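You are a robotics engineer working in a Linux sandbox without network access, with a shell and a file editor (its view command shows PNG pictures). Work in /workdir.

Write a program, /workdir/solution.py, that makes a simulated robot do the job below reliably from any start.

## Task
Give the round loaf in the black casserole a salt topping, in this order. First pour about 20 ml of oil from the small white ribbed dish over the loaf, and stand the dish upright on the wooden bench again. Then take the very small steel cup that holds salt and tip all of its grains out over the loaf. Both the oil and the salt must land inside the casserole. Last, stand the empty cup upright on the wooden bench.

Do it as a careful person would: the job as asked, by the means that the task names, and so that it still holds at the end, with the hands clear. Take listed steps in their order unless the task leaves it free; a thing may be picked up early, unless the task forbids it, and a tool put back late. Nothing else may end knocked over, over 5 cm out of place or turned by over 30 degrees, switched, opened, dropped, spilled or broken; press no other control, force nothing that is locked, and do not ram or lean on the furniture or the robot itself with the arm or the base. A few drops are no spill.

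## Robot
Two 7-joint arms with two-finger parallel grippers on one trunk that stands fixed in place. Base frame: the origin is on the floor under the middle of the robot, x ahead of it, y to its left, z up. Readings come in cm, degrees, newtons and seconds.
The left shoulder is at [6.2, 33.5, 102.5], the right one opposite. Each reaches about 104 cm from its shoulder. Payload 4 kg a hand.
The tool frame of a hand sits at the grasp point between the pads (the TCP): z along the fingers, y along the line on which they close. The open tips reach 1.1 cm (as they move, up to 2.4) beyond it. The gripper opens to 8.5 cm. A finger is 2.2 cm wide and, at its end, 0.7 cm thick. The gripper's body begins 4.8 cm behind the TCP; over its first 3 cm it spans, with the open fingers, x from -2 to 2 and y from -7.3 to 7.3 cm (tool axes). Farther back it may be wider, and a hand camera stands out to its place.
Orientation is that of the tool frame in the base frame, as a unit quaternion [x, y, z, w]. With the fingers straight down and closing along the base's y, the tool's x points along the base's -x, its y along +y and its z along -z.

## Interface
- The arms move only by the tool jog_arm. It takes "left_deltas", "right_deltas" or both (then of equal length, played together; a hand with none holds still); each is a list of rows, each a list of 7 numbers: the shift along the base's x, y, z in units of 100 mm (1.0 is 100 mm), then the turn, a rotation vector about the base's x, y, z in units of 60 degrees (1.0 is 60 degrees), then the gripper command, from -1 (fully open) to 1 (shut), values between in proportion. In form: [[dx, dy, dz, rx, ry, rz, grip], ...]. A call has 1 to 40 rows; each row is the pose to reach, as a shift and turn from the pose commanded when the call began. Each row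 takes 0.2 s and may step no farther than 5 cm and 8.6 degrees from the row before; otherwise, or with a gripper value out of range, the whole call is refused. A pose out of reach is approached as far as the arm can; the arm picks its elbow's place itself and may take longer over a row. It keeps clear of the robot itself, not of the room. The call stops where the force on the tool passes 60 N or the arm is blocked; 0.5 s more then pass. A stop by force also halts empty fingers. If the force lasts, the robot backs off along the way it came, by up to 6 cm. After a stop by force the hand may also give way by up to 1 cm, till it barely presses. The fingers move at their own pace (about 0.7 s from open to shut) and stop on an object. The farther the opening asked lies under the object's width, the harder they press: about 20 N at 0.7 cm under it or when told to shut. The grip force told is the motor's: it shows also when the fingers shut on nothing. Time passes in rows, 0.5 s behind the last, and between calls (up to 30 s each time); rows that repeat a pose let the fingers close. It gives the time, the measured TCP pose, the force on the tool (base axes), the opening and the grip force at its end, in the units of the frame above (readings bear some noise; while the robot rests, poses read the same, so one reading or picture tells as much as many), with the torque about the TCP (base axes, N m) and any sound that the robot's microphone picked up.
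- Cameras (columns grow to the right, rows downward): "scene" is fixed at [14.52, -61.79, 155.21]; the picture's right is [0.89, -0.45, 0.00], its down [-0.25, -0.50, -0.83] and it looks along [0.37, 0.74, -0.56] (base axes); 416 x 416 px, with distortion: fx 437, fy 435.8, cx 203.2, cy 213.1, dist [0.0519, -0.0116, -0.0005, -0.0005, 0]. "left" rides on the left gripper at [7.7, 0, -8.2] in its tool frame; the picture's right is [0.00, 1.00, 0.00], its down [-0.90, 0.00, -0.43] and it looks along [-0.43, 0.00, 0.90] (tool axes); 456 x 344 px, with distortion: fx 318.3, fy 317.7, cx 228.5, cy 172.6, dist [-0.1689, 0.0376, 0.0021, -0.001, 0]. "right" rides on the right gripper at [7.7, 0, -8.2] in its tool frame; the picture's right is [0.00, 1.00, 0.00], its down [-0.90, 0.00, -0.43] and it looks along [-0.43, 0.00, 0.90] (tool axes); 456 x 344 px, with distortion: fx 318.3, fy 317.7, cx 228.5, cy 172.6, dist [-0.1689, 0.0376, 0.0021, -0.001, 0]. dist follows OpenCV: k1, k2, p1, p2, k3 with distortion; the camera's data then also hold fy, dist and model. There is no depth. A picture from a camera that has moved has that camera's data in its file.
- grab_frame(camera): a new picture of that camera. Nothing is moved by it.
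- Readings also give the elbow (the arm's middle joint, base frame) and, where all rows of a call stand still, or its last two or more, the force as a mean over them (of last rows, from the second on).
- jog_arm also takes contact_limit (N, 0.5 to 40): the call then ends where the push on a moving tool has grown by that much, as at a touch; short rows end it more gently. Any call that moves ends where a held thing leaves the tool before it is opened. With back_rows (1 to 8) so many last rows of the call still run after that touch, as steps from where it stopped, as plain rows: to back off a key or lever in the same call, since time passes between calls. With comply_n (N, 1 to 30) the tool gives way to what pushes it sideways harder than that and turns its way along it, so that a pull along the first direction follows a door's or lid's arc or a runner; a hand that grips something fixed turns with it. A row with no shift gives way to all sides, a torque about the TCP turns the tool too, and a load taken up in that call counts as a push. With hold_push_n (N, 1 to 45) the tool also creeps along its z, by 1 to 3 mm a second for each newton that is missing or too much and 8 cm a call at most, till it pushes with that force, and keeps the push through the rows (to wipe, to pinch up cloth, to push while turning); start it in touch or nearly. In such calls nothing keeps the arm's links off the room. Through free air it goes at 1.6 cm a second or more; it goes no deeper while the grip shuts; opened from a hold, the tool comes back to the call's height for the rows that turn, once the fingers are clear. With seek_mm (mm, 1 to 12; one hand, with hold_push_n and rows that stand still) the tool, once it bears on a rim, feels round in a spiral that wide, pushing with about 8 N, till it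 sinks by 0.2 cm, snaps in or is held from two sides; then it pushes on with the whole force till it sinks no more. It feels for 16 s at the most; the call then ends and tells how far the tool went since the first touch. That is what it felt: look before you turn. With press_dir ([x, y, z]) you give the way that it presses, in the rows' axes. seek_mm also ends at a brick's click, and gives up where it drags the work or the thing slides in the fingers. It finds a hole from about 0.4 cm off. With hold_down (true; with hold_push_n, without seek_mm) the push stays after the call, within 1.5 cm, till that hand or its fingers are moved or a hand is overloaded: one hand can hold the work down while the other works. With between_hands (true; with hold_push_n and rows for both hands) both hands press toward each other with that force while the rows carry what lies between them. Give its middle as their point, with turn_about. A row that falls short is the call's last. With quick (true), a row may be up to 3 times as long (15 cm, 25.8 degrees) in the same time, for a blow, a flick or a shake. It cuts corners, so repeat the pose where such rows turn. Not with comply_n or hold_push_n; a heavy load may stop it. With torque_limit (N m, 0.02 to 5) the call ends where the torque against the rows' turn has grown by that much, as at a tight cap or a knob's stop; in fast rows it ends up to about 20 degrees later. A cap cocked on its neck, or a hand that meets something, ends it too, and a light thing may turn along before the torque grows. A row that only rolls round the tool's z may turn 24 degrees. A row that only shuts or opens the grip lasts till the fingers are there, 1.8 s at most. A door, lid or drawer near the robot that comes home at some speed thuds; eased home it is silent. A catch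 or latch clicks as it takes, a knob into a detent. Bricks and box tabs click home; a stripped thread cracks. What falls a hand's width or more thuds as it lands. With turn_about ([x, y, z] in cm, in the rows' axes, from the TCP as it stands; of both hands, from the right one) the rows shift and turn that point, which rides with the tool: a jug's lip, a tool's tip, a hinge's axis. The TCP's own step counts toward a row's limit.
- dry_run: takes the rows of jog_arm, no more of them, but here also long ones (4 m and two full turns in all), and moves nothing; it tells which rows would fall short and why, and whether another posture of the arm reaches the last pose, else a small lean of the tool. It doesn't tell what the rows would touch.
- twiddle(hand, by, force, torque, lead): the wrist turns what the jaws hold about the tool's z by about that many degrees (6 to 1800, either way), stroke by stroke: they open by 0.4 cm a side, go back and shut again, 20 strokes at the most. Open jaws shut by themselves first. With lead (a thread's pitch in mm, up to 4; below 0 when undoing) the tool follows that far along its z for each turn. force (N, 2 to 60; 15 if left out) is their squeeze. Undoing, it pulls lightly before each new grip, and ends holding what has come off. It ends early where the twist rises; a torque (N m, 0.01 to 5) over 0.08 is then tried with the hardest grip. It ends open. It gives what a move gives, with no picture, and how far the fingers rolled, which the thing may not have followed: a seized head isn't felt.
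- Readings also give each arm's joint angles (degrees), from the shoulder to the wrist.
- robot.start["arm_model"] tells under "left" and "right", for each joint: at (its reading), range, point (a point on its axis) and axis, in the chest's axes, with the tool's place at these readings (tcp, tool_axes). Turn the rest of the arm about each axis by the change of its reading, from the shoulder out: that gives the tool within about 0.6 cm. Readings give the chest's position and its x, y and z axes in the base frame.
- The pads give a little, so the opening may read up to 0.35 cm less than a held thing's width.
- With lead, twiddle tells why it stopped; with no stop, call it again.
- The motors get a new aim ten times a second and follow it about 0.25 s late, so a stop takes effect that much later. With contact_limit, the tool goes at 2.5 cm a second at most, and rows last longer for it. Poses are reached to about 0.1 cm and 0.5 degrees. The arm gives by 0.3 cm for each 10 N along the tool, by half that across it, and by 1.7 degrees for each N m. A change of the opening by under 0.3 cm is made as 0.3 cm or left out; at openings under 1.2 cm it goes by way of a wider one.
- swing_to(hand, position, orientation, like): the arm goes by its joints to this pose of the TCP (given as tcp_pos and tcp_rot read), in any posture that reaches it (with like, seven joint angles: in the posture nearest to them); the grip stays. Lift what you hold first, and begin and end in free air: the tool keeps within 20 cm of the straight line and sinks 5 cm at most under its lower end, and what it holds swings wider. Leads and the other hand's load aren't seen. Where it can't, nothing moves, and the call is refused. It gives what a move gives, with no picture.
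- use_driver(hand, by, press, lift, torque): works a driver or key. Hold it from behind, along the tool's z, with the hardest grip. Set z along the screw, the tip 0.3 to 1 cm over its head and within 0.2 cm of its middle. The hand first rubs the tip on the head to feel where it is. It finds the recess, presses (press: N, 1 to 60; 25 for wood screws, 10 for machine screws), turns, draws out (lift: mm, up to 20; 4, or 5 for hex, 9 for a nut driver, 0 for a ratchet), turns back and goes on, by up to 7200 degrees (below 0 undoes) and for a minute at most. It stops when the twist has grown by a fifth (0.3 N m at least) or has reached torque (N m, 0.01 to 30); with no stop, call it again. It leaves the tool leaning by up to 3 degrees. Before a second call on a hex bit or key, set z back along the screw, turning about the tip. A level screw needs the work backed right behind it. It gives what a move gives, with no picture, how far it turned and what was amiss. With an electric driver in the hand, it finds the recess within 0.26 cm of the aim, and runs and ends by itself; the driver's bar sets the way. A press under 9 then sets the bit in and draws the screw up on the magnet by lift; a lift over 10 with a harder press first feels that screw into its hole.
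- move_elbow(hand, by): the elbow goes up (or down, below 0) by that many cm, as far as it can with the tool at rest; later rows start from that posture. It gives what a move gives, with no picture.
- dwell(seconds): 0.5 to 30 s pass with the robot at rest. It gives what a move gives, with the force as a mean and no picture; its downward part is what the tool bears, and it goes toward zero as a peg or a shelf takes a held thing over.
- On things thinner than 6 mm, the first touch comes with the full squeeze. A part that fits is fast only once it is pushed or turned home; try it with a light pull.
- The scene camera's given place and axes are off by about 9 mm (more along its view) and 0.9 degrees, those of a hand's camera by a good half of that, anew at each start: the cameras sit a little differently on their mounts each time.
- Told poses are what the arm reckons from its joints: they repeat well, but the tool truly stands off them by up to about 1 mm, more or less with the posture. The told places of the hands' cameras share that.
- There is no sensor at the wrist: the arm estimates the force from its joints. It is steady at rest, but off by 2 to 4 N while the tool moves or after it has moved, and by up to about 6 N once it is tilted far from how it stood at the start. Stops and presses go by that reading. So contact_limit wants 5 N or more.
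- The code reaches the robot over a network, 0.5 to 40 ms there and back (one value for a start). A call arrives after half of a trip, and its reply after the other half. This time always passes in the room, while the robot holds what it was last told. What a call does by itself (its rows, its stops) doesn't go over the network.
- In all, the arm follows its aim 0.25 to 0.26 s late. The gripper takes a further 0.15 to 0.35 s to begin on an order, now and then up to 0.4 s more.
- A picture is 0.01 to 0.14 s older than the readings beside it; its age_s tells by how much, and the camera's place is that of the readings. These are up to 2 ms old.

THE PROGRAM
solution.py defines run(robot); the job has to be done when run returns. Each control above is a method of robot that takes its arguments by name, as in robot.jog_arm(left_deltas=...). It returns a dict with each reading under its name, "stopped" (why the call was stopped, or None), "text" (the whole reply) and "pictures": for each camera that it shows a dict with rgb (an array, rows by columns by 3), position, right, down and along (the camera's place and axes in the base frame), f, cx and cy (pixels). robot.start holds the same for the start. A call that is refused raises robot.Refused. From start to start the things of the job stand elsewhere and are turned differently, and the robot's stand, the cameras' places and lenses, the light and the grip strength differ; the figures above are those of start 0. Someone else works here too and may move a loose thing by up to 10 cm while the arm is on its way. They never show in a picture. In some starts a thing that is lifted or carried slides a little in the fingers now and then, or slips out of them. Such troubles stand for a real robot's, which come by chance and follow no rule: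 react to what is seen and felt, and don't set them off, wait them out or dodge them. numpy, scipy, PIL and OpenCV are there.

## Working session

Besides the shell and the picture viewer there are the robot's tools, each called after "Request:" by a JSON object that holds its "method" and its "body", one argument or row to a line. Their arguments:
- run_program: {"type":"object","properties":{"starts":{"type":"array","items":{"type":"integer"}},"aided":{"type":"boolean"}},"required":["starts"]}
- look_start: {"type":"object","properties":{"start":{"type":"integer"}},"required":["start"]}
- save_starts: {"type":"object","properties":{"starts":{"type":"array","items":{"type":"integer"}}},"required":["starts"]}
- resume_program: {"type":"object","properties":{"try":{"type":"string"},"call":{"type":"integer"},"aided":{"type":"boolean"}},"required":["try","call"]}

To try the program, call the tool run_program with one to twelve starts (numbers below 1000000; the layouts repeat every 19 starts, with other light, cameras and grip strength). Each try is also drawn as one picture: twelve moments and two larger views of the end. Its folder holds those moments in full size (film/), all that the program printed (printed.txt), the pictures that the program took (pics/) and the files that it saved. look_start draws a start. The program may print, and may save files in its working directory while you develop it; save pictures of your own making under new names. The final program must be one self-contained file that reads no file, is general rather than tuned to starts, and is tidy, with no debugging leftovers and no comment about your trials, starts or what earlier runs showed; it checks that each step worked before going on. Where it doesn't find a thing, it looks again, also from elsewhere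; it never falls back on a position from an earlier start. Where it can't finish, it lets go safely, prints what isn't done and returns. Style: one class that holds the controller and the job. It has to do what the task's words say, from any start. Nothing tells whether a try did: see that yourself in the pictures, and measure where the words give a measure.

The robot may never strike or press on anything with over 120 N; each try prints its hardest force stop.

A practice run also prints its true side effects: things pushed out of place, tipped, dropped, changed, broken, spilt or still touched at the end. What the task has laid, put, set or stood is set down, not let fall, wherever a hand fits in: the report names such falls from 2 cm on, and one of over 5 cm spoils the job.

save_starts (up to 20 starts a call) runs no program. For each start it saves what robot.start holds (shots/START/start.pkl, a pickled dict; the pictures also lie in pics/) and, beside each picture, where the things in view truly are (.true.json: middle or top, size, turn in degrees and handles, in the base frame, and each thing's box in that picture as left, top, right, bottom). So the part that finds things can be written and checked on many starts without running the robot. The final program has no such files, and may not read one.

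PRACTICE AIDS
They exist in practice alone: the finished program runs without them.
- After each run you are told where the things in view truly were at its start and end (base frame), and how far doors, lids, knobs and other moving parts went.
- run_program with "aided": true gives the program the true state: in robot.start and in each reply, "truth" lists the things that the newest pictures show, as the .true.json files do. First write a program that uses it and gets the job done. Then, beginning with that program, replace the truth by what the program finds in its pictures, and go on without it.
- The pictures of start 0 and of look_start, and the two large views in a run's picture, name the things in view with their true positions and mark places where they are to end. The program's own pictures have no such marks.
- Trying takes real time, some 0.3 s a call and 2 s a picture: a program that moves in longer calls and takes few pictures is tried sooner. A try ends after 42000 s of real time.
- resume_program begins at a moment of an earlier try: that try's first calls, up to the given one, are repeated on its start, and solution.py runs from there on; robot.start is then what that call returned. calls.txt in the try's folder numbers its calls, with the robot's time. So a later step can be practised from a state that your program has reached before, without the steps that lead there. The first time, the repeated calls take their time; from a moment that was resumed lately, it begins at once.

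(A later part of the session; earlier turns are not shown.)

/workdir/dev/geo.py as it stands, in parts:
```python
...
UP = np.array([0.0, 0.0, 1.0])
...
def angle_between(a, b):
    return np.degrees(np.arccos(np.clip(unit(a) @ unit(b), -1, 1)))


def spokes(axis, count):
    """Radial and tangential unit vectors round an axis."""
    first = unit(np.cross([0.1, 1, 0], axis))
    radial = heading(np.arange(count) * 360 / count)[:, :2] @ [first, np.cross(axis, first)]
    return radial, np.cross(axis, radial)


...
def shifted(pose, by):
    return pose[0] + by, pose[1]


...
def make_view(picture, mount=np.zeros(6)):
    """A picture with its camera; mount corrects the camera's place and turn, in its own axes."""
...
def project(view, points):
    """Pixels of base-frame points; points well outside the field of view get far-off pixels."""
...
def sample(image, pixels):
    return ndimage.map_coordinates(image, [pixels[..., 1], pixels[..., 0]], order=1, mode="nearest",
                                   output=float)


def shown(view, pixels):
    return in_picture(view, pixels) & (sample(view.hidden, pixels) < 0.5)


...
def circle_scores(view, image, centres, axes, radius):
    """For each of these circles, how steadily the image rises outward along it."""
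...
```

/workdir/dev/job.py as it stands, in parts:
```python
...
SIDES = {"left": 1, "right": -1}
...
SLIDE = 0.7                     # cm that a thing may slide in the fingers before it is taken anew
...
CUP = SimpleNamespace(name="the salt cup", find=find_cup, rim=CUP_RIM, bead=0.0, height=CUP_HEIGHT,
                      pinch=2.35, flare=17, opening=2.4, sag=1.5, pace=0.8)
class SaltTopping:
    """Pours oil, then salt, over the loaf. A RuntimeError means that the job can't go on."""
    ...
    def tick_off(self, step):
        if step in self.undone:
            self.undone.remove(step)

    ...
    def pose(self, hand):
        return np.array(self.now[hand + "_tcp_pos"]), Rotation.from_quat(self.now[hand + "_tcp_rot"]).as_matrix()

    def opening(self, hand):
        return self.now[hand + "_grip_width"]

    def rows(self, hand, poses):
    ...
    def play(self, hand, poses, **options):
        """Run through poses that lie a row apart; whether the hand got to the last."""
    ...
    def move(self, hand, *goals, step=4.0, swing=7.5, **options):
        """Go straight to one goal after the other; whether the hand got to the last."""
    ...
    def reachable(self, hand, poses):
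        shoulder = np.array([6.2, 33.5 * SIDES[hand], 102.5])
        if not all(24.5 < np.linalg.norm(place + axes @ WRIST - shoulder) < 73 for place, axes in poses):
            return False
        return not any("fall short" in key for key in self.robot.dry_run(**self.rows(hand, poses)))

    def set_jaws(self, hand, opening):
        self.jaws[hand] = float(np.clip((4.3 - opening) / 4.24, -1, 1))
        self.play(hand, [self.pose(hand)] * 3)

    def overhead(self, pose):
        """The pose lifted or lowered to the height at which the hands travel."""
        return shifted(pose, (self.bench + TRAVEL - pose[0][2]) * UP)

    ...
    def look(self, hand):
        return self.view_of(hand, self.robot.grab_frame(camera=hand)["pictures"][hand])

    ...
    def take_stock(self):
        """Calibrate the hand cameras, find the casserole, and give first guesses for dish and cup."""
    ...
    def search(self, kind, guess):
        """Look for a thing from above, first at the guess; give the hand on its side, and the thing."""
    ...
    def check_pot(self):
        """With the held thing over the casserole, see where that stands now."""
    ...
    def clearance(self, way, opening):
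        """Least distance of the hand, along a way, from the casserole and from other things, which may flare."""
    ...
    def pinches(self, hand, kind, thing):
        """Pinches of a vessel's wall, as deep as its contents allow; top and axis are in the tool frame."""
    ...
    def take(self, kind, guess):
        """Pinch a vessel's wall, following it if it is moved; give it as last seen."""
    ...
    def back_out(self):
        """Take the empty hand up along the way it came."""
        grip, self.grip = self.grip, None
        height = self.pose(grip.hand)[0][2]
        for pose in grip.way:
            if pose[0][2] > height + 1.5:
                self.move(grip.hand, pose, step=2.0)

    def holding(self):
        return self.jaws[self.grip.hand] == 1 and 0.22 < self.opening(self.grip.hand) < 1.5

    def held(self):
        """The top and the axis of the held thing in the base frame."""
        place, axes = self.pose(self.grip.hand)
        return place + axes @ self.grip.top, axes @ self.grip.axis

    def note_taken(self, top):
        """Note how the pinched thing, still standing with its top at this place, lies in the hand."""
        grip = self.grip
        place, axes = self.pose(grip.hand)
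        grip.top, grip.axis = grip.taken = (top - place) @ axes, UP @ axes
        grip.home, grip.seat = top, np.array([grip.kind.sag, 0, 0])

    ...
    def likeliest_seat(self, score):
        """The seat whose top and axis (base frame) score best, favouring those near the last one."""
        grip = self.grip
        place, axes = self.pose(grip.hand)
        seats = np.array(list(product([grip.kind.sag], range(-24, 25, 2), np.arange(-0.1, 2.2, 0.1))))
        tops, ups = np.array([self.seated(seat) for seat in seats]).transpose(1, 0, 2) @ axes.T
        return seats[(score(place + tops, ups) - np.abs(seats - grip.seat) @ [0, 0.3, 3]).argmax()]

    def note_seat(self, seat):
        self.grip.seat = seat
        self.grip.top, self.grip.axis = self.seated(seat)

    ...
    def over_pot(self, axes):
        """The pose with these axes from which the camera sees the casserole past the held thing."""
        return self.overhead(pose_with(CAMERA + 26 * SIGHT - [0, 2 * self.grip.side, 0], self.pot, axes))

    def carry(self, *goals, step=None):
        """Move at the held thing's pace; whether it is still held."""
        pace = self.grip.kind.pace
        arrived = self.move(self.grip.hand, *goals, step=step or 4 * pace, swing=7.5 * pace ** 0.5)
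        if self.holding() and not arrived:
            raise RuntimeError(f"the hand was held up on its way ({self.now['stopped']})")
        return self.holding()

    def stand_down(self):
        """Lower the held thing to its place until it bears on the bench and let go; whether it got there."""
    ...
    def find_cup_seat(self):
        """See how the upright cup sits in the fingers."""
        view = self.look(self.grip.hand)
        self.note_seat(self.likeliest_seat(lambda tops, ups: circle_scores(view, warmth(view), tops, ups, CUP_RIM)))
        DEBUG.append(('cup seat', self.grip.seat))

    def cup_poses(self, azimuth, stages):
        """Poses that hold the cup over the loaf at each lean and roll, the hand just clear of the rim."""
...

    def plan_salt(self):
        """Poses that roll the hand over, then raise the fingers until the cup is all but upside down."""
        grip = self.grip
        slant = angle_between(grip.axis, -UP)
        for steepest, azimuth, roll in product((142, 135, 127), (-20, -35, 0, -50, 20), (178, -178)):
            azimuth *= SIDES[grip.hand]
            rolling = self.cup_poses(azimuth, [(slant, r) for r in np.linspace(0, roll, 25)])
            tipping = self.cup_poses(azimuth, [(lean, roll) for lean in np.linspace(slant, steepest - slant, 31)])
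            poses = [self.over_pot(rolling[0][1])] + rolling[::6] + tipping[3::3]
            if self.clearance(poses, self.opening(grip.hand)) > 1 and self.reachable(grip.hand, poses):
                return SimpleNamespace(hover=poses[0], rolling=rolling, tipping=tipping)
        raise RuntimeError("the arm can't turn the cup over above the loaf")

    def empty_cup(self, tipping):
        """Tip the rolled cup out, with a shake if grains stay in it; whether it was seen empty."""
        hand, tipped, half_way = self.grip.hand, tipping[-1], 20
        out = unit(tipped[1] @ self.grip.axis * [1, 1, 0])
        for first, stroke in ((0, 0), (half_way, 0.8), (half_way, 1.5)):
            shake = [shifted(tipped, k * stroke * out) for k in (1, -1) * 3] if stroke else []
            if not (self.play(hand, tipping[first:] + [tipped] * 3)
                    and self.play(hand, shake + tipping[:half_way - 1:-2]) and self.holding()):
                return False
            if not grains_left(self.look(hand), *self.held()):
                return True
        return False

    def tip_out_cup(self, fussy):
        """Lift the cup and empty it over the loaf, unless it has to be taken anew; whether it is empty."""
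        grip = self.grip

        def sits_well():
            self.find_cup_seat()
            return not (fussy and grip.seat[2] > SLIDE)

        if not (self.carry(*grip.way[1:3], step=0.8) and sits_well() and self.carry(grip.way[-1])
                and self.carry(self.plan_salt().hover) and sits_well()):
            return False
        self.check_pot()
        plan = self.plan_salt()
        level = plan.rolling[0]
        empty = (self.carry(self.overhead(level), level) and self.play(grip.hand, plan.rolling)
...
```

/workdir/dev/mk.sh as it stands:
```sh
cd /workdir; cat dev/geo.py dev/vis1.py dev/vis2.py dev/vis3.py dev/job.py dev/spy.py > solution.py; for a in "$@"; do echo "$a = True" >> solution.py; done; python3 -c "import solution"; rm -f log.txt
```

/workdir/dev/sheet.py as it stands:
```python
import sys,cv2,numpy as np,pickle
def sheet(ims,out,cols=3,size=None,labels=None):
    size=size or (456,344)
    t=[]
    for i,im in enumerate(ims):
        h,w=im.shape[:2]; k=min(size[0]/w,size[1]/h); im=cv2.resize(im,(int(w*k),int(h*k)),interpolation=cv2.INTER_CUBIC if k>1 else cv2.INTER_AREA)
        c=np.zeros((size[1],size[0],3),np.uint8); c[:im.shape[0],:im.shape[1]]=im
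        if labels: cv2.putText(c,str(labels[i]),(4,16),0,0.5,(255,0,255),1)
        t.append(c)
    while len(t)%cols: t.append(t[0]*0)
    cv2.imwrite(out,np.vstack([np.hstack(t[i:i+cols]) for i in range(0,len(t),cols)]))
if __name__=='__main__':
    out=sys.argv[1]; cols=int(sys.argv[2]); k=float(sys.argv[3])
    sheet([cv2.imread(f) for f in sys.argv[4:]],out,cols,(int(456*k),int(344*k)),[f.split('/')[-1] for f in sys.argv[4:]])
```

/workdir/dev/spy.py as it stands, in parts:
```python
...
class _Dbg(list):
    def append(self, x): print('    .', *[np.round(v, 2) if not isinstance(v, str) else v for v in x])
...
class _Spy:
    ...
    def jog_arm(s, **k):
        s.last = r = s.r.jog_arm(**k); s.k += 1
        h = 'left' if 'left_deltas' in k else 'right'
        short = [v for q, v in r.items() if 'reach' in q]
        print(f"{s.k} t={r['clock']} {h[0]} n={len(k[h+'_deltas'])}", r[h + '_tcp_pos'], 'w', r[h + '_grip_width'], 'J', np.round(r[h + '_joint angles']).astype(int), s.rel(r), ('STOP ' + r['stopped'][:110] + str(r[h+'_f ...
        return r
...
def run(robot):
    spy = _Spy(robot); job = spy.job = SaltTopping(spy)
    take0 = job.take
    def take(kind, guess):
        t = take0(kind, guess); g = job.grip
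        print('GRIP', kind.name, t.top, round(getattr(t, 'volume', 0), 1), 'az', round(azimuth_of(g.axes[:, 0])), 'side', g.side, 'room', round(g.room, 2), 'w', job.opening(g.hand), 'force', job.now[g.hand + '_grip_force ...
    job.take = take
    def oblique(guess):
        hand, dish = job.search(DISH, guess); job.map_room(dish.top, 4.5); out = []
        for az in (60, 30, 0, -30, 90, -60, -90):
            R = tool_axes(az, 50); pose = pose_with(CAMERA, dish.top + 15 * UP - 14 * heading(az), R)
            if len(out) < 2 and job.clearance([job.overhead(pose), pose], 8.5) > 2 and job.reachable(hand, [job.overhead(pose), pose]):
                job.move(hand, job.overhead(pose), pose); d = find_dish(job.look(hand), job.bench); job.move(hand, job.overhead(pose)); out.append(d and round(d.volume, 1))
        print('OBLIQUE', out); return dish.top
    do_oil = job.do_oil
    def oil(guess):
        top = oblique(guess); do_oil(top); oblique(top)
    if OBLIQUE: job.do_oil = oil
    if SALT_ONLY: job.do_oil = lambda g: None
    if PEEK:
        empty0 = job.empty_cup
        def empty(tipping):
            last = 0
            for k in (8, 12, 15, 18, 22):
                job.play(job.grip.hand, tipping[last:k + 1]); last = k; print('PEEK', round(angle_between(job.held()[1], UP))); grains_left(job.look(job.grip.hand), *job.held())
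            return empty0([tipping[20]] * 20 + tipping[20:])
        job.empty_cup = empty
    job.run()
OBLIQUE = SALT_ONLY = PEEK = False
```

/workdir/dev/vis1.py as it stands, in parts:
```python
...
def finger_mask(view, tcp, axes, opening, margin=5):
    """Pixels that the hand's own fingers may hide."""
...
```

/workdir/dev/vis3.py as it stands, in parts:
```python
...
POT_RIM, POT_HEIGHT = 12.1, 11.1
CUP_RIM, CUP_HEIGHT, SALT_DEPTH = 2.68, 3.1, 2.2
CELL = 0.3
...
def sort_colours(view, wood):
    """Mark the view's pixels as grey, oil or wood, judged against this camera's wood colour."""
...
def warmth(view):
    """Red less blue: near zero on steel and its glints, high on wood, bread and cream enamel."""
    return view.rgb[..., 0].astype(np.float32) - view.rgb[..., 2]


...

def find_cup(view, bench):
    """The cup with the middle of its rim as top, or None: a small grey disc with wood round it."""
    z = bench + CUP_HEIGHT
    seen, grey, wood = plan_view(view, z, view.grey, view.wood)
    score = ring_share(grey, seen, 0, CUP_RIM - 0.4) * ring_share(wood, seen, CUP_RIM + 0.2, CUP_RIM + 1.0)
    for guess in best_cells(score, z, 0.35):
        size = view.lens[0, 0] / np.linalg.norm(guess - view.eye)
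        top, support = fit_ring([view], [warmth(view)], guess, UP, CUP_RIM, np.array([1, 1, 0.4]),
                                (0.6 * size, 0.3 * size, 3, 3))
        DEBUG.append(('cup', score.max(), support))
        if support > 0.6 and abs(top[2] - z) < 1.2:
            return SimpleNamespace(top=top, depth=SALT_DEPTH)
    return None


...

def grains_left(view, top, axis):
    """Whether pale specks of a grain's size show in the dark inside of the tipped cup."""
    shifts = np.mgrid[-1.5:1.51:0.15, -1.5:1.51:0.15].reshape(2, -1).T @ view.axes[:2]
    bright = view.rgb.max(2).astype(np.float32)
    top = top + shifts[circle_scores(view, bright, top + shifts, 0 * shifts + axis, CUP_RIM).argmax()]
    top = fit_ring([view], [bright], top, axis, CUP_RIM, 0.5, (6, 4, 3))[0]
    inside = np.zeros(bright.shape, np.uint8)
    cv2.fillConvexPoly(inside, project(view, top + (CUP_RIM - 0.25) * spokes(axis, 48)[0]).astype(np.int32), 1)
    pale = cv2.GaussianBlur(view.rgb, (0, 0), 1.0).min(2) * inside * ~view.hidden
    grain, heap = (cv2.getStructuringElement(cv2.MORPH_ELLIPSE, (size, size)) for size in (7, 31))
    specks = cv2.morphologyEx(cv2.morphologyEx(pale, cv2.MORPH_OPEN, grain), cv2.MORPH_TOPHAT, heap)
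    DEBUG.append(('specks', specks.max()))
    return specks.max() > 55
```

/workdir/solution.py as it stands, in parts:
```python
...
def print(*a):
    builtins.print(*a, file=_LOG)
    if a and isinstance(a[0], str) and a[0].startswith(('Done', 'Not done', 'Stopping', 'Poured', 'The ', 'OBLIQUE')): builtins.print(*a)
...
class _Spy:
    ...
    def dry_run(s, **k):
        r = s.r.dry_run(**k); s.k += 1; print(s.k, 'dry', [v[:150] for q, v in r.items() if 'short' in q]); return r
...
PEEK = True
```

View /workdir/dev/v.png

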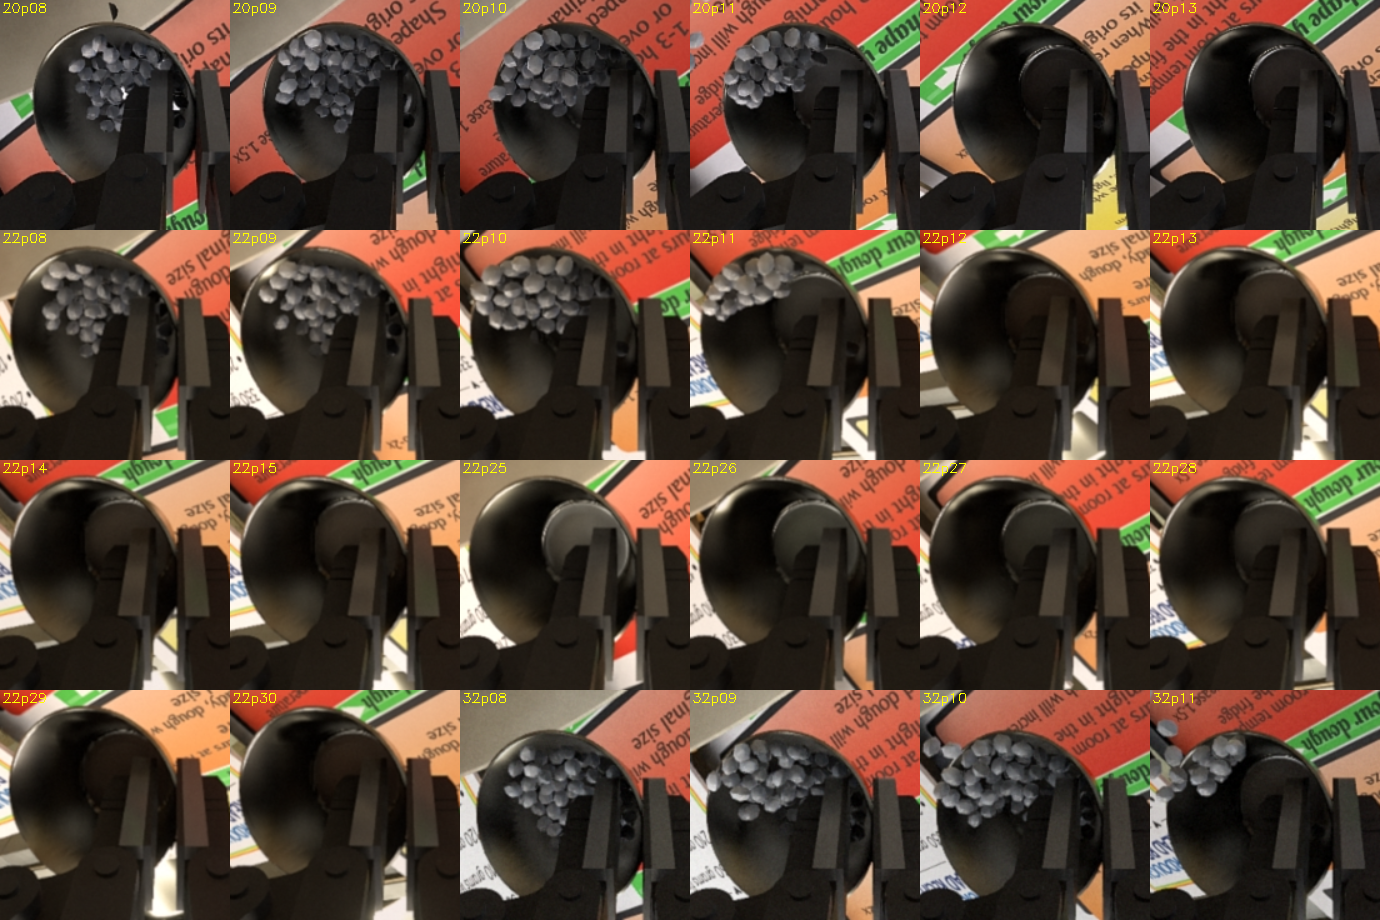

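```bash
cd /workdir && cat dev/dv.py | head -30; cat > dev/t25.py <<'EOF'
import sys,glob,pickle,numpy as np,cv2
from PIL import Image
DEBUG=[]
for f in ('geo','vis1','vis2','vis3'): exec(open(f'dev/{f}.py').read())
def load(f):
    r=pickle.load(open(f,'rb')); h=list(r['pictures'])[0]; n=r['now']
    v=make_view(r['pictures'][h],r['mount']); p=np.array(n[h+'_tcp_pos']); R=Rotation.from_quat(n[h+'_tcp_rot']).as_matrix()
    v.hidden=finger_mask(v,p,R,n[h+'_grip_width']); sort_colours(v,r['wood']); return r,v,p,R
if __name__=='__main__':
  ims=[]
  for d in sys.argv[1:]:
    fs=sorted(glob.glob(d+'/p*.pkl'))
    for f in [fs[1],fs[3]]+[f for f in fs if pickle.load(open(f,'rb'))['who'][:2]==['find_cup_seat','tip_out_cup']][:1]+fs[-1:]:
        r,v,p,R=load(f); g=r['grip']
        top=p+R@g['top'] if r['who'][0]=='find_cup_seat' else find_cup(v,r['bench']).top
        c=project(v,top); s=3.0*v.lens[0,0]/np.linalg.norm(top-v.eye); k=170/s
        im=cv2.warpAffine((255*(v.rgb/255.)**0.6).astype(np.uint8),np.array([[k,0,170-k*c[0]],[0,k,170-k*c[1]]]),(340,340),flags=cv2.INTER_CUBIC)
        if f in(fs[1],fs[3]):
          for dep,col in((0,(255,255,0)),(1.5,(255,0,0)),(2.0,(0,255,0))):
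            for q in project(v,top-dep*UP+(2.68-0.1*(dep>0)-0.305*dep)*spokes(UP,40)[0]): cv2.circle(im,tuple(np.round((q-c)*k+170).astype(int)),1,col,-1)
        ims.append(im)
  n=4
  Image.fromarray(np.vstack([np.hstack(ims[i:i+n]) for i in range(0,len(ims),n)])).save('dev/v.png')
EOF
python3 dev/t25.py runs/019_start20 runs/019_start22 runs/019_start32
```

```text
import sys,pickle,glob; sys.path.insert(0,'dev')
exec(''.join(open(f'dev/{n}.py').read() for n in('geo','vis1','vis2','vis3','job'))); DEBUG=[]
from sheet import sheet
np.set_printoptions(suppress=True,linewidth=170,precision=2)
def lv(f):
    r=pickle.load(open(f,'rb')); h,pic=list(r['pictures'].items())[0]; n=r['now']; v=make_view(pic,r['mount']); v.hand=h; v.pic=pic
    v.tcp=np.array(n[h+'_tcp_pos']); v.tool=Rotation.from_quat(n[h+'_tcp_rot']).as_matrix(); v.opening=n[h+'_grip_width']
    v.hidden=finger_mask(v,v.tcp,v.tool,v.opening); sort_colours(v,r['wood']); v.truth={t['name']:t for t in r.get('truth') or []}
    v.grip=r['grip'] and SimpleNamespace(**r['grip']); v.who=r['who']; v.bench=r['bench']; v.r=r
    return v
def dots(im,px,col,k):
    for q in px: cv2.circle(im,tuple(np.round((q+.5)*k-.5).astype(int).tolist()),1,col,-1)
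def big(v,k=2): return cv2.resize(v.rgb,None,fx=k,fy=k,interpolation=cv2.INTER_CUBIC)
def showdish(v,f,k=2):
    im=big(v,k)
    for (P,ok),col in zip(dish_outlines(v,f.top,f.axis,f.depth),((255,0,0),(0,255,255))):
        px=project(v,P); dots(im,px[ok&shown(v,px)],col,k)
    return im
def crop(im,c,w,h): return cv2.getRectSubPix(np.ascontiguousarray(im),(w,h),(float(c[0]),float(c[1])))[:,:,::-1]
```

View /workdir/dev/v.png

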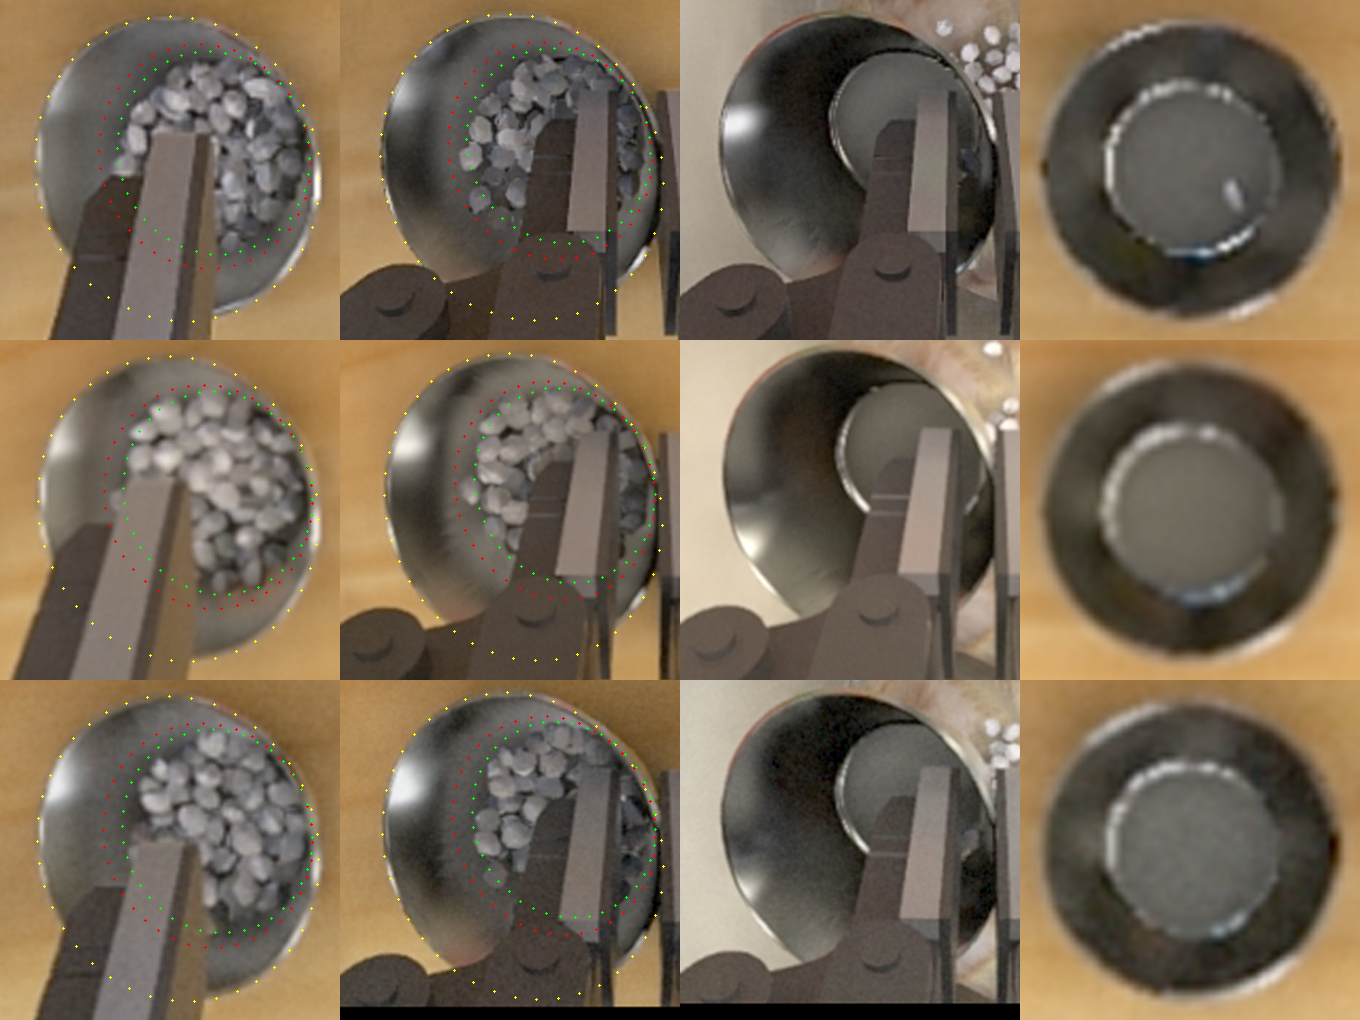

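```bash
cd /workdir && grep "dry \['" runs/019_start32/log.txt | head -2; cat > dev/e10.py <<'EOF'

np.set_printoptions(suppress=True, precision=2)
DEBUG=[]
import re
def run(robot):
    j=SaltTopping(robot); h='left'
    dish,cup=j.take_stock(); j.search(CUP,cup); j.set_jaws(h,0)
    print(robot.start['arm_model']['left'])
    for side in (-1,1):
      j.grip=g=[x for x in j.pinches(h,CUP,SimpleNamespace(top=cup,depth=2.0)) if x.side==side][0]
      for x,y in product((52,57,62),(2,7,12)):
        j.pot[:2]=x,y; out=[]
        j.move(h,j.over_pot(j.cup_poses(-10,[(30,0)])[0][1]))
        for az in (-65,-50,-35,-20,-5,10,25,40):
            o=[]
            for roll in (178,-178):
                leans=np.arange(35,126,5)
                poses=j.cup_poses(az,[(30,r) for r in np.linspace(0,roll,10)]+[(l,roll) for l in leans])
                r=robot.dry_run(**j.rows(h,poses)); s=[v for k,v in r.items() if 'fall short' in k]
                n=int(re.search(r'\d+',s[0]).group()) if s else 30
                o.append(str(30+5*(n-11)) if n>10 else 'x')
            out.append('/'.join(o))
        print(side,x,y,*out)
EOF
cat dev/geo.py dev/vis1.py dev/vis2.py dev/vis3.py dev/job.py dev/e10.py > solution.py
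```

```text
26 dry ['row 15, 16 (row 15: joint 4, 5 at its end (1 is at the shoulder); short by 1.6 cm and 8.0 degrees; another posture of the arm reaches the last pose)']
77 dry ['row 3, 4, 5, 6, 7, 8, 9, 10, 11, 12, 13, 14, 15, 16 (row 3: joint 7 at its end (1 is at the shoulder); short by 1.3 cm and 37.0 degrees; another postu']
```

Request:
{"method": "run_program", "body": {
  "starts": [32],
  "aided": true
}}

```text
start 32: the program ran to its end; ended at 54 s after 312 calls; force stops 0; side effects: none; picture: runs/020_start32/film.png
truly, at the start (base frame, cm): oil dish middle [60.3, -7.9, 89.3], turned -53.0 degrees; casserole middle [57.0, 12.0, 92.6], turned 0.0 degrees; steel measuring cup middle [49.6, 32.5, 88.5], turned 57.0 degrees; jar lid middle [50.4, 47.0, 102.7], turned -90.0 degrees; sourdough loaf middle [56.9, 12.0, 91.0]; process poster board middle [79.7, 5.6, 123.0], turned -90.0 degrees
truly, at the end (base frame, cm): oil dish middle [60.3, -7.9, 89.3], turned -53.0 degrees; casserole middle [57.0, 12.0, 92.6], turned 0.0 degrees; timber bench top [63.0, -50.0, 87.0], turned -90.0 degrees; steel measuring cup middle [49.6, 32.5, 88.5], turned 57.0 degrees; sourdough loaf middle [56.9, 12.0, 91.0]; process poster board middle [79.7, 5.6, 123.0], turned -90.0 degrees; cream mug middle [61.0, 45.4, 102.5], turned 100.0 degrees; small ribbed bowl lid middle [63.6, 41.9, 96.9], turned -90.0 degrees; small sieve middle [50.7, -66.6, 106.5], turned -149.0 degrees; jar lid middle [50.4, 47.0, 102.7], turned -90.0 degrees; small ribbed bowl middle [63.6, 41.9, 92.2], turned -90.0 degrees; salt jar lid middle [56.7, -42.0, 94.7], turned -90.0 degrees; wide starter jar middle [50.4, 47.0, 95.2], turned -90.0 degrees; salt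 jar middle [56.7, -42.0, 91.1], turned -90.0 degrees; flour tub lid middle [57.6, -69.2, 104.7], turned -95.0 degrees; small bran box middle [62.6, -66.9, 107.4], turned -95.0 degrees
{'at': [50.05, -4.33, 23.59, 69.43, 2.09, 114.67, 154.19], 'range': [[-175.0, 175.0], [-126.0, 126.0], [-175.0, 175.0], [2.0, 145.0], [-175.0, 175.0], [-117.0, 117.0], [-175.0, 175.0]], 'point': [[6.0, 33.0, -12.84], [6.41, 33.35, 0.0], [5.88, 34.97, 20.98], [4.58, 35.62, 41.98], [21.37, 26.82, 50.65], [30.05, 22.62, 55.05], [30.03, 22.67, 38.3]], 'axis': [[0.0, 0.0, -1.0], [0.7666, 0.6421, 0.0], [-0.0485, 0.0579, 0.9971], [0.4462, 0.8944, -0.0302], [0.8196, -0.3949, 0.4152], [0.4328, 0.9015, 0.003], [-0.0008, 0.0037, -1.0]], 'slides': [False, False, False, False, False, False, False], 'tcp': [30.01, 22.72, 24.1], 'tool_axes': [[-1.0, -0.0028, 0.0008], [-0.0028, 1.0, 0.0037], [-0.0008, 0.0037, -1.0]]}
-1 52 2 x/125 x/125 95/125 125/125 125/105 125/100 125/100 125/105
-1 52 7 x/125 x/125 90/90 85/80 125/125 125/100 125/100 125/100
-1 52 12 x/125 x/125 85/85 75/70 85/85 125/55 125/105 125/100
-1 57 2 x/125 x/125 100/125 125/125 125/125 125/125 125/105 125/85
-1 57 7 x/125 x/125 105/125 125/125 125/125 125/120 125/110 125/110
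-1 57 12 x/125 x/125 115/125 95/125 125/125 125/120 125/120 125/100
-1 62 2 x/125 x/125 x/125 125/125 125/125 125/125 125/110 125/30
-1 62 7 x/125 x/125 x/125 125/125 125/125 125/125 125/110 125/95
-1 62 12 x/125 x/125 x/125 90/125 125/125 125/125 125/120 125/110
1 52 2 125/125 125/125 125/90 125/115 125/x 125/x 125/x 125/x
1 52 7 125/125 125/125 85/75 125/85 125/x 125/x 125/x 125/x
1 52 12 125/125 125/125 80/75 75/70 125/120 125/x 125/x 125/x
1 57 2 125/125 125/125 125/125 125/x 125/x 125/x 125/x 125/x
1 57 7 125/125 125/125 125/125 125/110 125/x 125/x 125/x 125/x
1 57 12 125/125 125/125 125/125 125/90 125/x 125/x 125/x 125/x
1 62 2 125/125 125/125 125/125 125/x 125/x 125/x 125/x 125/x
1 62 7 125/125 125/125 125/125 125/110 125/x 125/x 125/x 125/x
1 62 12 125/125 125/125 125/125 125/100 125/x 125/x 125/x 125/x
```

```bash
cd /workdir && python3 - <<'EOF'
s=open('dev/vis3.py').read()
s=s[:s.index("\n\ndef grains_left")]
s=s.replace("2.68, 3.1, 2.2","2.68, 3.1, 2.0")
s=s.replace('''def find_cup(view, bench):''','''def floor_is_bare(view, top):
    """Whether the standing cup's floor is an even grey, with no pale grain on it."""
    x, y = np.mgrid[-1.3:1.31:0.05, -1.3:1.31:0.05]
    pixels = project(view, top + np.stack([x, y, 0 * x + 0.3 - CUP_HEIGHT], -1))
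    floor = (np.hypot(x, y) <= 1.3) & shown(view, pixels)
    if floor.mean() < 0.6:
        return False
    blur = 0.06 * view.lens[0, 0] / np.linalg.norm(top - view.eye)
    bright = np.log(sample(cv2.GaussianBlur(view.rgb.mean(2), (0, 0), blur), pixels[floor]) + 15)
    shading = np.stack([x ** 0, x, y, x * x, x * y, y * y], -1)[floor]
    specks = bright - shading @ np.linalg.lstsq(shading, bright, rcond=None)[0]
    DEBUG.append(('specks', specks.max()))
    return specks.max() < 0.15


def find_cup(view, bench):''')
s=s.replace("return SimpleNamespace(top=top, depth=SALT_DEPTH)","return SimpleNamespace(top=top, depth=SALT_DEPTH, empty=floor_is_bare(view, top))")
open('dev/vis3.py','w').write(s)

s=open('dev/job.py').read()
i=s.index("    def plan_salt(self):"); j=s.index("\n\ndef run(robot):")
s=s[:i]+'''    def plan_salt(self):
        """Poses that roll the hand over, then raise the fingers until the cup is all but upside down."""
        grip = self.grip
        slant = angle_between(grip.axis, -UP)
        for steepest, azimuth, roll in product((145, 132), (15, 30, 0, -50), (178, -178)):
            azimuth *= SIDES[grip.hand]
            rolling = self.cup_poses(azimuth, [(slant, r) for r in np.linspace(0, roll, 25)])
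            tipping = self.cup_poses(azimuth, [(lean, roll) for lean in np.linspace(slant, steepest - slant, 37)])
            poses = [self.over_pot(rolling[0][1])] + rolling[::6] + tipping[3::3]
            if self.clearance(poses, self.opening(grip.hand)) > 1 and self.reachable(grip.hand, poses):
                return SimpleNamespace(hover=poses[0], rolling=rolling, tipping=tipping)
        raise RuntimeError("the arm can't turn the cup over above the loaf")

    def turn_cup_over(self, plan, shake):
        """Turn the cup over and back; whether it was tipped far enough for salt to run out."""
        hand, level = self.grip.hand, plan.rolling[0]
        tipped = False
        if self.play(hand, plan.rolling):
            self.play(hand, plan.tipping + plan.tipping[-1:] * 3)
            mouth = self.held()[1]
            tipped = self.holding() and angle_between(mouth, UP) > 105
            if tipped and shake:
                self.play(hand, [shifted(self.pose(hand), stroke * mouth) for stroke in (1, -1, 1, -1, 1, -1, 0)])
            if self.play(hand, [pose for pose in plan.tipping[::-2] if pose[1][2] @ self.grip.axis > mouth[2]]):
                self.play(hand, plan.rolling[::-1])
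        if self.holding() and self.carry(level):
            self.find_cup_seat()
        return tipped

    def tip_out_cup(self, fussy, shake):
        """Lift the cup and tip it out over the loaf, unless it has to be taken anew; whether it was tipped."""
        grip = self.grip

        def sits_well():
            self.find_cup_seat()
            return not (fussy and grip.seat[2] > SLIDE)

        if not (self.carry(*grip.way[1:3], step=0.8) and sits_well() and self.carry(grip.way[-1])
                and self.carry(self.plan_salt().hover) and sits_well()):
            return False
        self.check_pot()
        plan = self.plan_salt()
        return self.carry(self.overhead(plan.rolling[0]), plan.rolling[0]) and self.turn_cup_over(plan, shake)

    def do_salt(self, guess):
        tippings = 0
        for attempt in range(6):
            seen = self.take(CUP, guess)
            grip = self.grip
            self.note_taken((find_cup(self.look(grip.hand), self.bench) or seen).top)
            tippings += self.tip_out_cup(fussy=attempt < 3, shake=tippings > 0)
            cup = (self.stand_down() and self.move(grip.hand, *grip.way[2:4], step=2.0)
                   and find_cup(self.look(grip.hand), self.bench))
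            self.back_out()
            cup = cup or self.search(CUP, grip.home)[1]
            guess = cup.top
            if tippings and cup.empty:
                print("The salt is tipped out; the empty cup stands on the bench.")
                self.tick_off("tip out the salt")
                self.tick_off("stand the cup on the bench")
                self.park(grip.hand)
                return
            if tippings == 3:
                break
        raise RuntimeError("the cup couldn't be emptied")
'''+s[j:]
s=s.replace("self.note_seat(self.likeliest_seat(lambda tops, ups: circle_scores(view, warmth(view), tops, ups, CUP_RIM)))","self.note_seat(self.likeliest_seat(\n            lambda tops, ups: 0.4 * circle_scores(view, warmth(view), tops, ups, CUP_RIM)))")
open('dev/job.py','w').write(s)
s=open('dev/spy.py').read()
i=s.index("    if PEEK:"); j=s.index("    job.run()")
s=s[:i]+'''    if PEEK:
        park0 = job.park
        def park(hand):
            if len(job.undone) < 3 and hand == 'left': job.search(CUP, job.pose(hand)[0])
            park0(hand)
        job.park = park
'''+s[j:]
s=s.replace("""np.round(r[h + '_joint angles']).astype(int),""","""np.round(r[h + '_joint angles'] + r[h + '_elbow']).astype(int),""")
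open('dev/spy.py','w').write(s)
EOF
sh dev/mk.sh SALT_ONLY PEEK
```

```text
(no output)
```

Request:
{"method": "run_program", "body": {
  "starts": [32,20,22,23,28,0],
  "aided": true
}}

```text
start 32: the program ran to its end; ended at 95 s after 50 calls; force stops 0; side effects: none; picture: runs/021_start32/film.png
truly, at the start (base frame, cm): oil dish middle [60.3, -7.9, 89.3], turned -53.0 degrees; casserole middle [57.0, 12.0, 92.6], turned 0.0 degrees; steel measuring cup middle [49.6, 32.5, 88.5], turned 57.0 degrees; jar lid middle [50.4, 47.0, 102.7], turned -90.0 degrees; sourdough loaf middle [56.9, 12.0, 91.0]; process poster board middle [79.7, 5.6, 123.0], turned -90.0 degrees
truly, at the end (base frame, cm): oil dish middle [60.3, -7.9, 89.3], turned -53.0 degrees; casserole middle [57.0, 12.0, 92.6], turned 0.0 degrees; timber bench top [63.0, -50.0, 87.0], turned -90.0 degrees; steel measuring cup middle [49.7, 32.4, 88.5], turned 56.0 degrees; jar lid middle [50.4, 47.0, 102.7], turned -90.0 degrees; wide starter jar middle [50.4, 47.0, 95.2], turned -90.0 degrees; small sieve middle [50.7, -66.6, 106.5], turned -149.0 degrees; cream mug middle [61.0, 45.4, 102.5], turned 100.0 degrees; salt jar lid middle [56.7, -42.0, 94.7], turned -90.0 degrees; small ribbed bowl lid middle [63.6, 41.9, 96.9], turned -90.0 degrees; salt jar middle [56.7, -42.0, 91.1], turned -90.0 degrees; flour tub lid middle [57.6, -69.2, 104.7], turned -95.0 degrees; small bran box middle [62.6, -66.9, 107.4], turned -95.0 degrees; small ribbed bowl middle [63.6, 41.9, 92.2], turned -90.0 degrees
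The salt is tipped out; the empty cup stands on the bench.
Not done: pour the oil; stand the dish on the bench

start 20: the program ran to its end; ended at 174 s after 94 calls; force stops 0; side effects: none; picture: runs/021_start20/film.png
truly, at the start (base frame, cm): oil dish middle [55.7, -13.8, 89.3], turned -70.0 degrees; casserole middle [52.0, 7.0, 92.6], turned 0.0 degrees; steel measuring cup middle [40.4, 31.0, 88.5], turned 25.0 degrees; jar lid middle [45.4, 42.0, 102.7], turned -90.0 degrees; sourdough loaf middle [51.9, 7.0, 91.0]; cream mug middle [56.0, 40.4, 102.5], turned 100.0 degrees; process poster board middle [74.7, 0.6, 123.0], turned -90.0 degrees; wide starter jar middle [45.4, 42.0, 95.2], turned -90.0 degrees; small ribbed bowl lid middle [58.6, 36.9, 96.9], turned -90.0 degrees; small ribbed bowl middle [58.6, 36.9, 92.2], turned -90.0 degrees
truly, at the end (base frame, cm): oil dish middle [55.7, -13.8, 89.3], turned -70.0 degrees; casserole middle [52.0, 7.0, 92.6], turned 0.0 degrees; timber bench top [58.0, -55.0, 87.0], turned -90.0 degrees; steel measuring cup middle [41.2, 30.6, 88.5], turned -5.0 degrees; jar lid middle [45.4, 42.0, 102.7], turned -90.0 degrees; cream mug middle [56.0, 40.4, 102.5], turned 100.0 degrees; wide starter jar middle [45.4, 42.0, 95.2], turned -90.0 degrees; salt jar lid middle [51.7, -47.0, 94.7], turned -90.0 degrees; small sieve middle [45.7, -71.6, 106.5], turned -149.0 degrees; small ribbed bowl lid middle [58.6, 36.9, 96.9], turned -90.0 degrees; salt jar middle [51.7, -47.0, 91.1], turned -90.0 degrees; small ribbed bowl middle [58.6, 36.9, 92.2], turned -90.0 degrees; red box lid middle [57.5, -71.9, 109.5], turned -95.0 degrees; recipe sign middle [71.6, -32.7, 104.0], turned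 -90.0 degrees; flour tub lid middle [52.6, -74.2, 104.7], turned -95.0 degrees; small bran box middle [57.5, -71.9, 107.4], turned -95.0 degrees
The salt is tipped out; the empty cup stands on the bench.
Not done: pour the oil; stand the dish on the bench

start 22: the program ran to its end; ended at 93 s after 50 calls; force stops 0; side effects: none; picture: runs/021_start22/film.png
truly, at the start (base frame, cm): oil dish middle [40.7, -22.7, 89.3], turned 35.0 degrees; casserole middle [52.0, 2.0, 92.6], turned 0.0 degrees; timber bench top [58.0, -60.0, 87.0], turned -90.0 degrees; steel measuring cup middle [41.9, 24.4, 88.5], turned -80.0 degrees; jar lid middle [45.4, 37.0, 102.7], turned -90.0 degrees; cream mug middle [56.0, 35.4, 102.5], turned 100.0 degrees; wide starter jar middle [45.4, 37.0, 95.2], turned -90.0 degrees; sourdough loaf middle [51.9, 2.0, 91.0]; small ribbed bowl lid middle [58.6, 31.9, 96.9], turned -90.0 degrees; process poster board middle [74.7, -4.4, 123.0], turned -90.0 degrees; small ribbed bowl middle [58.6, 31.9, 92.2], turned -90.0 degrees
truly, at the end (base frame, cm): oil dish middle [40.7, -22.7, 89.3], turned 35.0 degrees; casserole middle [52.0, 2.0, 92.6], turned 0.0 degrees; timber bench top [58.0, -60.0, 87.0], turned -90.0 degrees; steel measuring cup middle [42.1, 24.4, 88.5], turned -90.0 degrees; jar lid middle [45.4, 37.0, 102.7], turned -90.0 degrees; wide starter jar middle [45.4, 37.0, 95.2], turned -90.0 degrees; cream mug middle [56.0, 35.4, 102.5], turned 100.0 degrees; salt jar lid middle [51.7, -52.0, 94.7], turned -90.0 degrees; small ribbed bowl lid middle [58.6, 31.9, 96.9], turned -90.0 degrees; salt jar middle [51.7, -52.0, 91.1], turned -90.0 degrees; small sieve middle [45.7, -76.6, 106.5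], turned -149.0 degrees; recipe sign middle [71.6, -37.7, 104.0], turned -90.0 degrees; small ribbed bowl middle [58.6, 31.9, 92.2], turned -90.0 degrees; red box lid middle [57.5, -76.9, 109.5], turned -95.0 degrees
The salt is tipped out; the empty cup stands on the bench.
Not done: pour the oil; stand the dish on the bench

start 23: the program ran to its end; ended at 128 s after 74 calls; force stops 0; side effects: lid cup tipped; picture: runs/021_start23/film.png
truly, at the start (base frame, cm): oil dish middle [53.2, -35.3, 89.3], turned -103.0 degrees; casserole middle [57.0, 7.0, 92.6], turned 0.0 degrees; steel measuring cup middle [45.6, 31.2, 88.5], turned -121.0 degrees; jar lid middle [50.4, 42.0, 102.7], turned -90.0 degrees; cream mug middle [61.0, 40.4, 102.5], turned 100.0 degrees; wide starter jar middle [50.4, 42.0, 95.2], turned -90.0 degrees; sourdough loaf middle [56.9, 7.0, 91.0]; small ribbed bowl lid middle [63.6, 36.9, 96.9], turned -90.0 degrees
truly, at the end (base frame, cm): oil dish middle [53.2, -35.3, 89.3], turned -103.0 degrees; casserole middle [57.0, 7.0, 92.6], turned 0.0 degrees; steel measuring cup middle [45.3, 31.8, 89.1], turned -146.0 degrees; jar lid middle [50.4, 42.0, 102.7], turned -90.0 degrees; sourdough loaf middle [56.9, 7.0, 91.0]; wide starter jar middle [50.4, 42.0, 95.2], turned -90.0 degrees; cream mug middle [61.0, 40.4, 102.5], turned 100.0 degrees; small ribbed bowl lid middle [63.6, 36.9, 96.9], turned -90.0 degrees; process poster board middle [79.7, 0.6, 123.0], turned -90.0 degrees; small ribbed bowl middle [63.6, 36.9, 92.2], turned -90.0 degrees
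Stopping: the salt cup isn't to be seen standing on the bench
Not done: pour the oil; stand the dish on the bench; tip out the salt; stand the cup on the bench

start 28: the program ran to its end; ended at 95 s after 50 calls; force stops 0; side effects: none; picture: runs/021_start28/film.png
truly, at the start (base frame, cm): oil dish middle [46.9, -30.5, 89.3], turned -110.0 degrees; casserole middle [57.0, 7.0, 92.6], turned 0.0 degrees; timber bench top [63.0, -55.0, 87.0], turned -90.0 degrees; steel measuring cup middle [46.4, 26.0, 88.5], turned -11.0 degrees; jar lid middle [50.4, 42.0, 102.7], turned -90.0 degrees; cream mug middle [61.0, 40.4, 102.5], turned 100.0 degrees; sourdough loaf middle [56.9, 7.0, 91.0]; wide starter jar middle [50.4, 42.0, 95.2], turned -90.0 degrees; process poster board middle [79.7, 0.6, 123.0], turned -90.0 degrees; small ribbed bowl lid middle [63.6, 36.9, 96.9], turned -90.0 degrees
truly, at the end (base frame, cm): oil dish middle [46.9, -30.5, 89.3], turned -110.0 degrees; casserole middle [57.0, 7.0, 92.6], turned 0.0 degrees; timber bench top [63.0, -55.0, 87.0], turned -90.0 degrees; steel measuring cup middle [46.6, 26.2, 88.5], turned -16.0 degrees; jar lid middle [50.4, 42.0, 102.7], turned -90.0 degrees; wide starter jar middle [50.4, 42.0, 95.2], turned -90.0 degrees; cream mug middle [61.0, 40.4, 102.5], turned 100.0 degrees; salt jar lid middle [56.7, -47.0, 94.7], turned -90.0 degrees; small sieve middle [50.7, -71.6, 106.5], turned -149.0 degrees; small ribbed bowl lid middle [63.6, 36.9, 96.9], turned -90.0 degrees; salt jar middle [56.7, -47.0, 91.1], turned -90.0 degrees; red box lid middle [62.5, -71.9, 109.5], turned -95.0 degrees; small ribbed bowl middle [63.6, 36.9, 92.2], turned -90.0 degrees; flour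 tub lid middle [57.6, -74.2, 104.7], turned -95.0 degrees
The salt is tipped out; the empty cup stands on the bench.
Not done: pour the oil; stand the dish on the bench

start 0: the program ran to its end; ended at 93 s after 50 calls; force stops 0; side effects: none; picture: runs/021_start0/film.png
truly, at the start (base frame, cm): oil dish middle [51.4, -25.1, 89.3], turned -65.0 degrees; casserole middle [57.0, 2.0, 92.6], turned 0.0 degrees; steel measuring cup middle [49.9, 26.3, 88.5], turned -107.0 degrees; jar lid middle [50.4, 37.0, 102.7], turned -90.0 degrees; cream mug middle [61.0, 35.4, 102.5], turned 100.0 degrees; wide starter jar middle [50.4, 37.0, 95.2], turned -90.0 degrees; sourdough loaf middle [56.9, 2.0, 91.0]; small ribbed bowl lid middle [63.6, 31.9, 96.9], turned -90.0 degrees
truly, at the end (base frame, cm): oil dish middle [51.4, -25.1, 89.3], turned -65.0 degrees; casserole middle [57.0, 2.0, 92.6], turned 0.0 degrees; timber bench top [63.0, -60.0, 87.0], turned -90.0 degrees; steel measuring cup middle [50.0, 26.4, 88.5], turned -108.0 degrees; jar lid middle [50.4, 37.0, 102.7], turned -90.0 degrees; wide starter jar middle [50.4, 37.0, 95.2], turned -90.0 degrees; cream mug middle [61.0, 35.4, 102.5], turned 100.0 degrees; salt jar lid middle [56.7, -52.0, 94.7], turned -90.0 degrees; small ribbed bowl lid middle [63.6, 31.9, 96.9], turned -90.0 degrees; salt jar middle [56.7, -52.0, 91.1], turned -90.0 degrees; small ribbed bowl middle [63.6, 31.9, 92.2], turned -90.0 degrees; recipe sign middle [76.6, -37.7, 104.0], turned -90.0 degrees
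The salt is tipped out; the empty cup stands on the bench.
Not done: pour the oil; stand the dish on the bench
```

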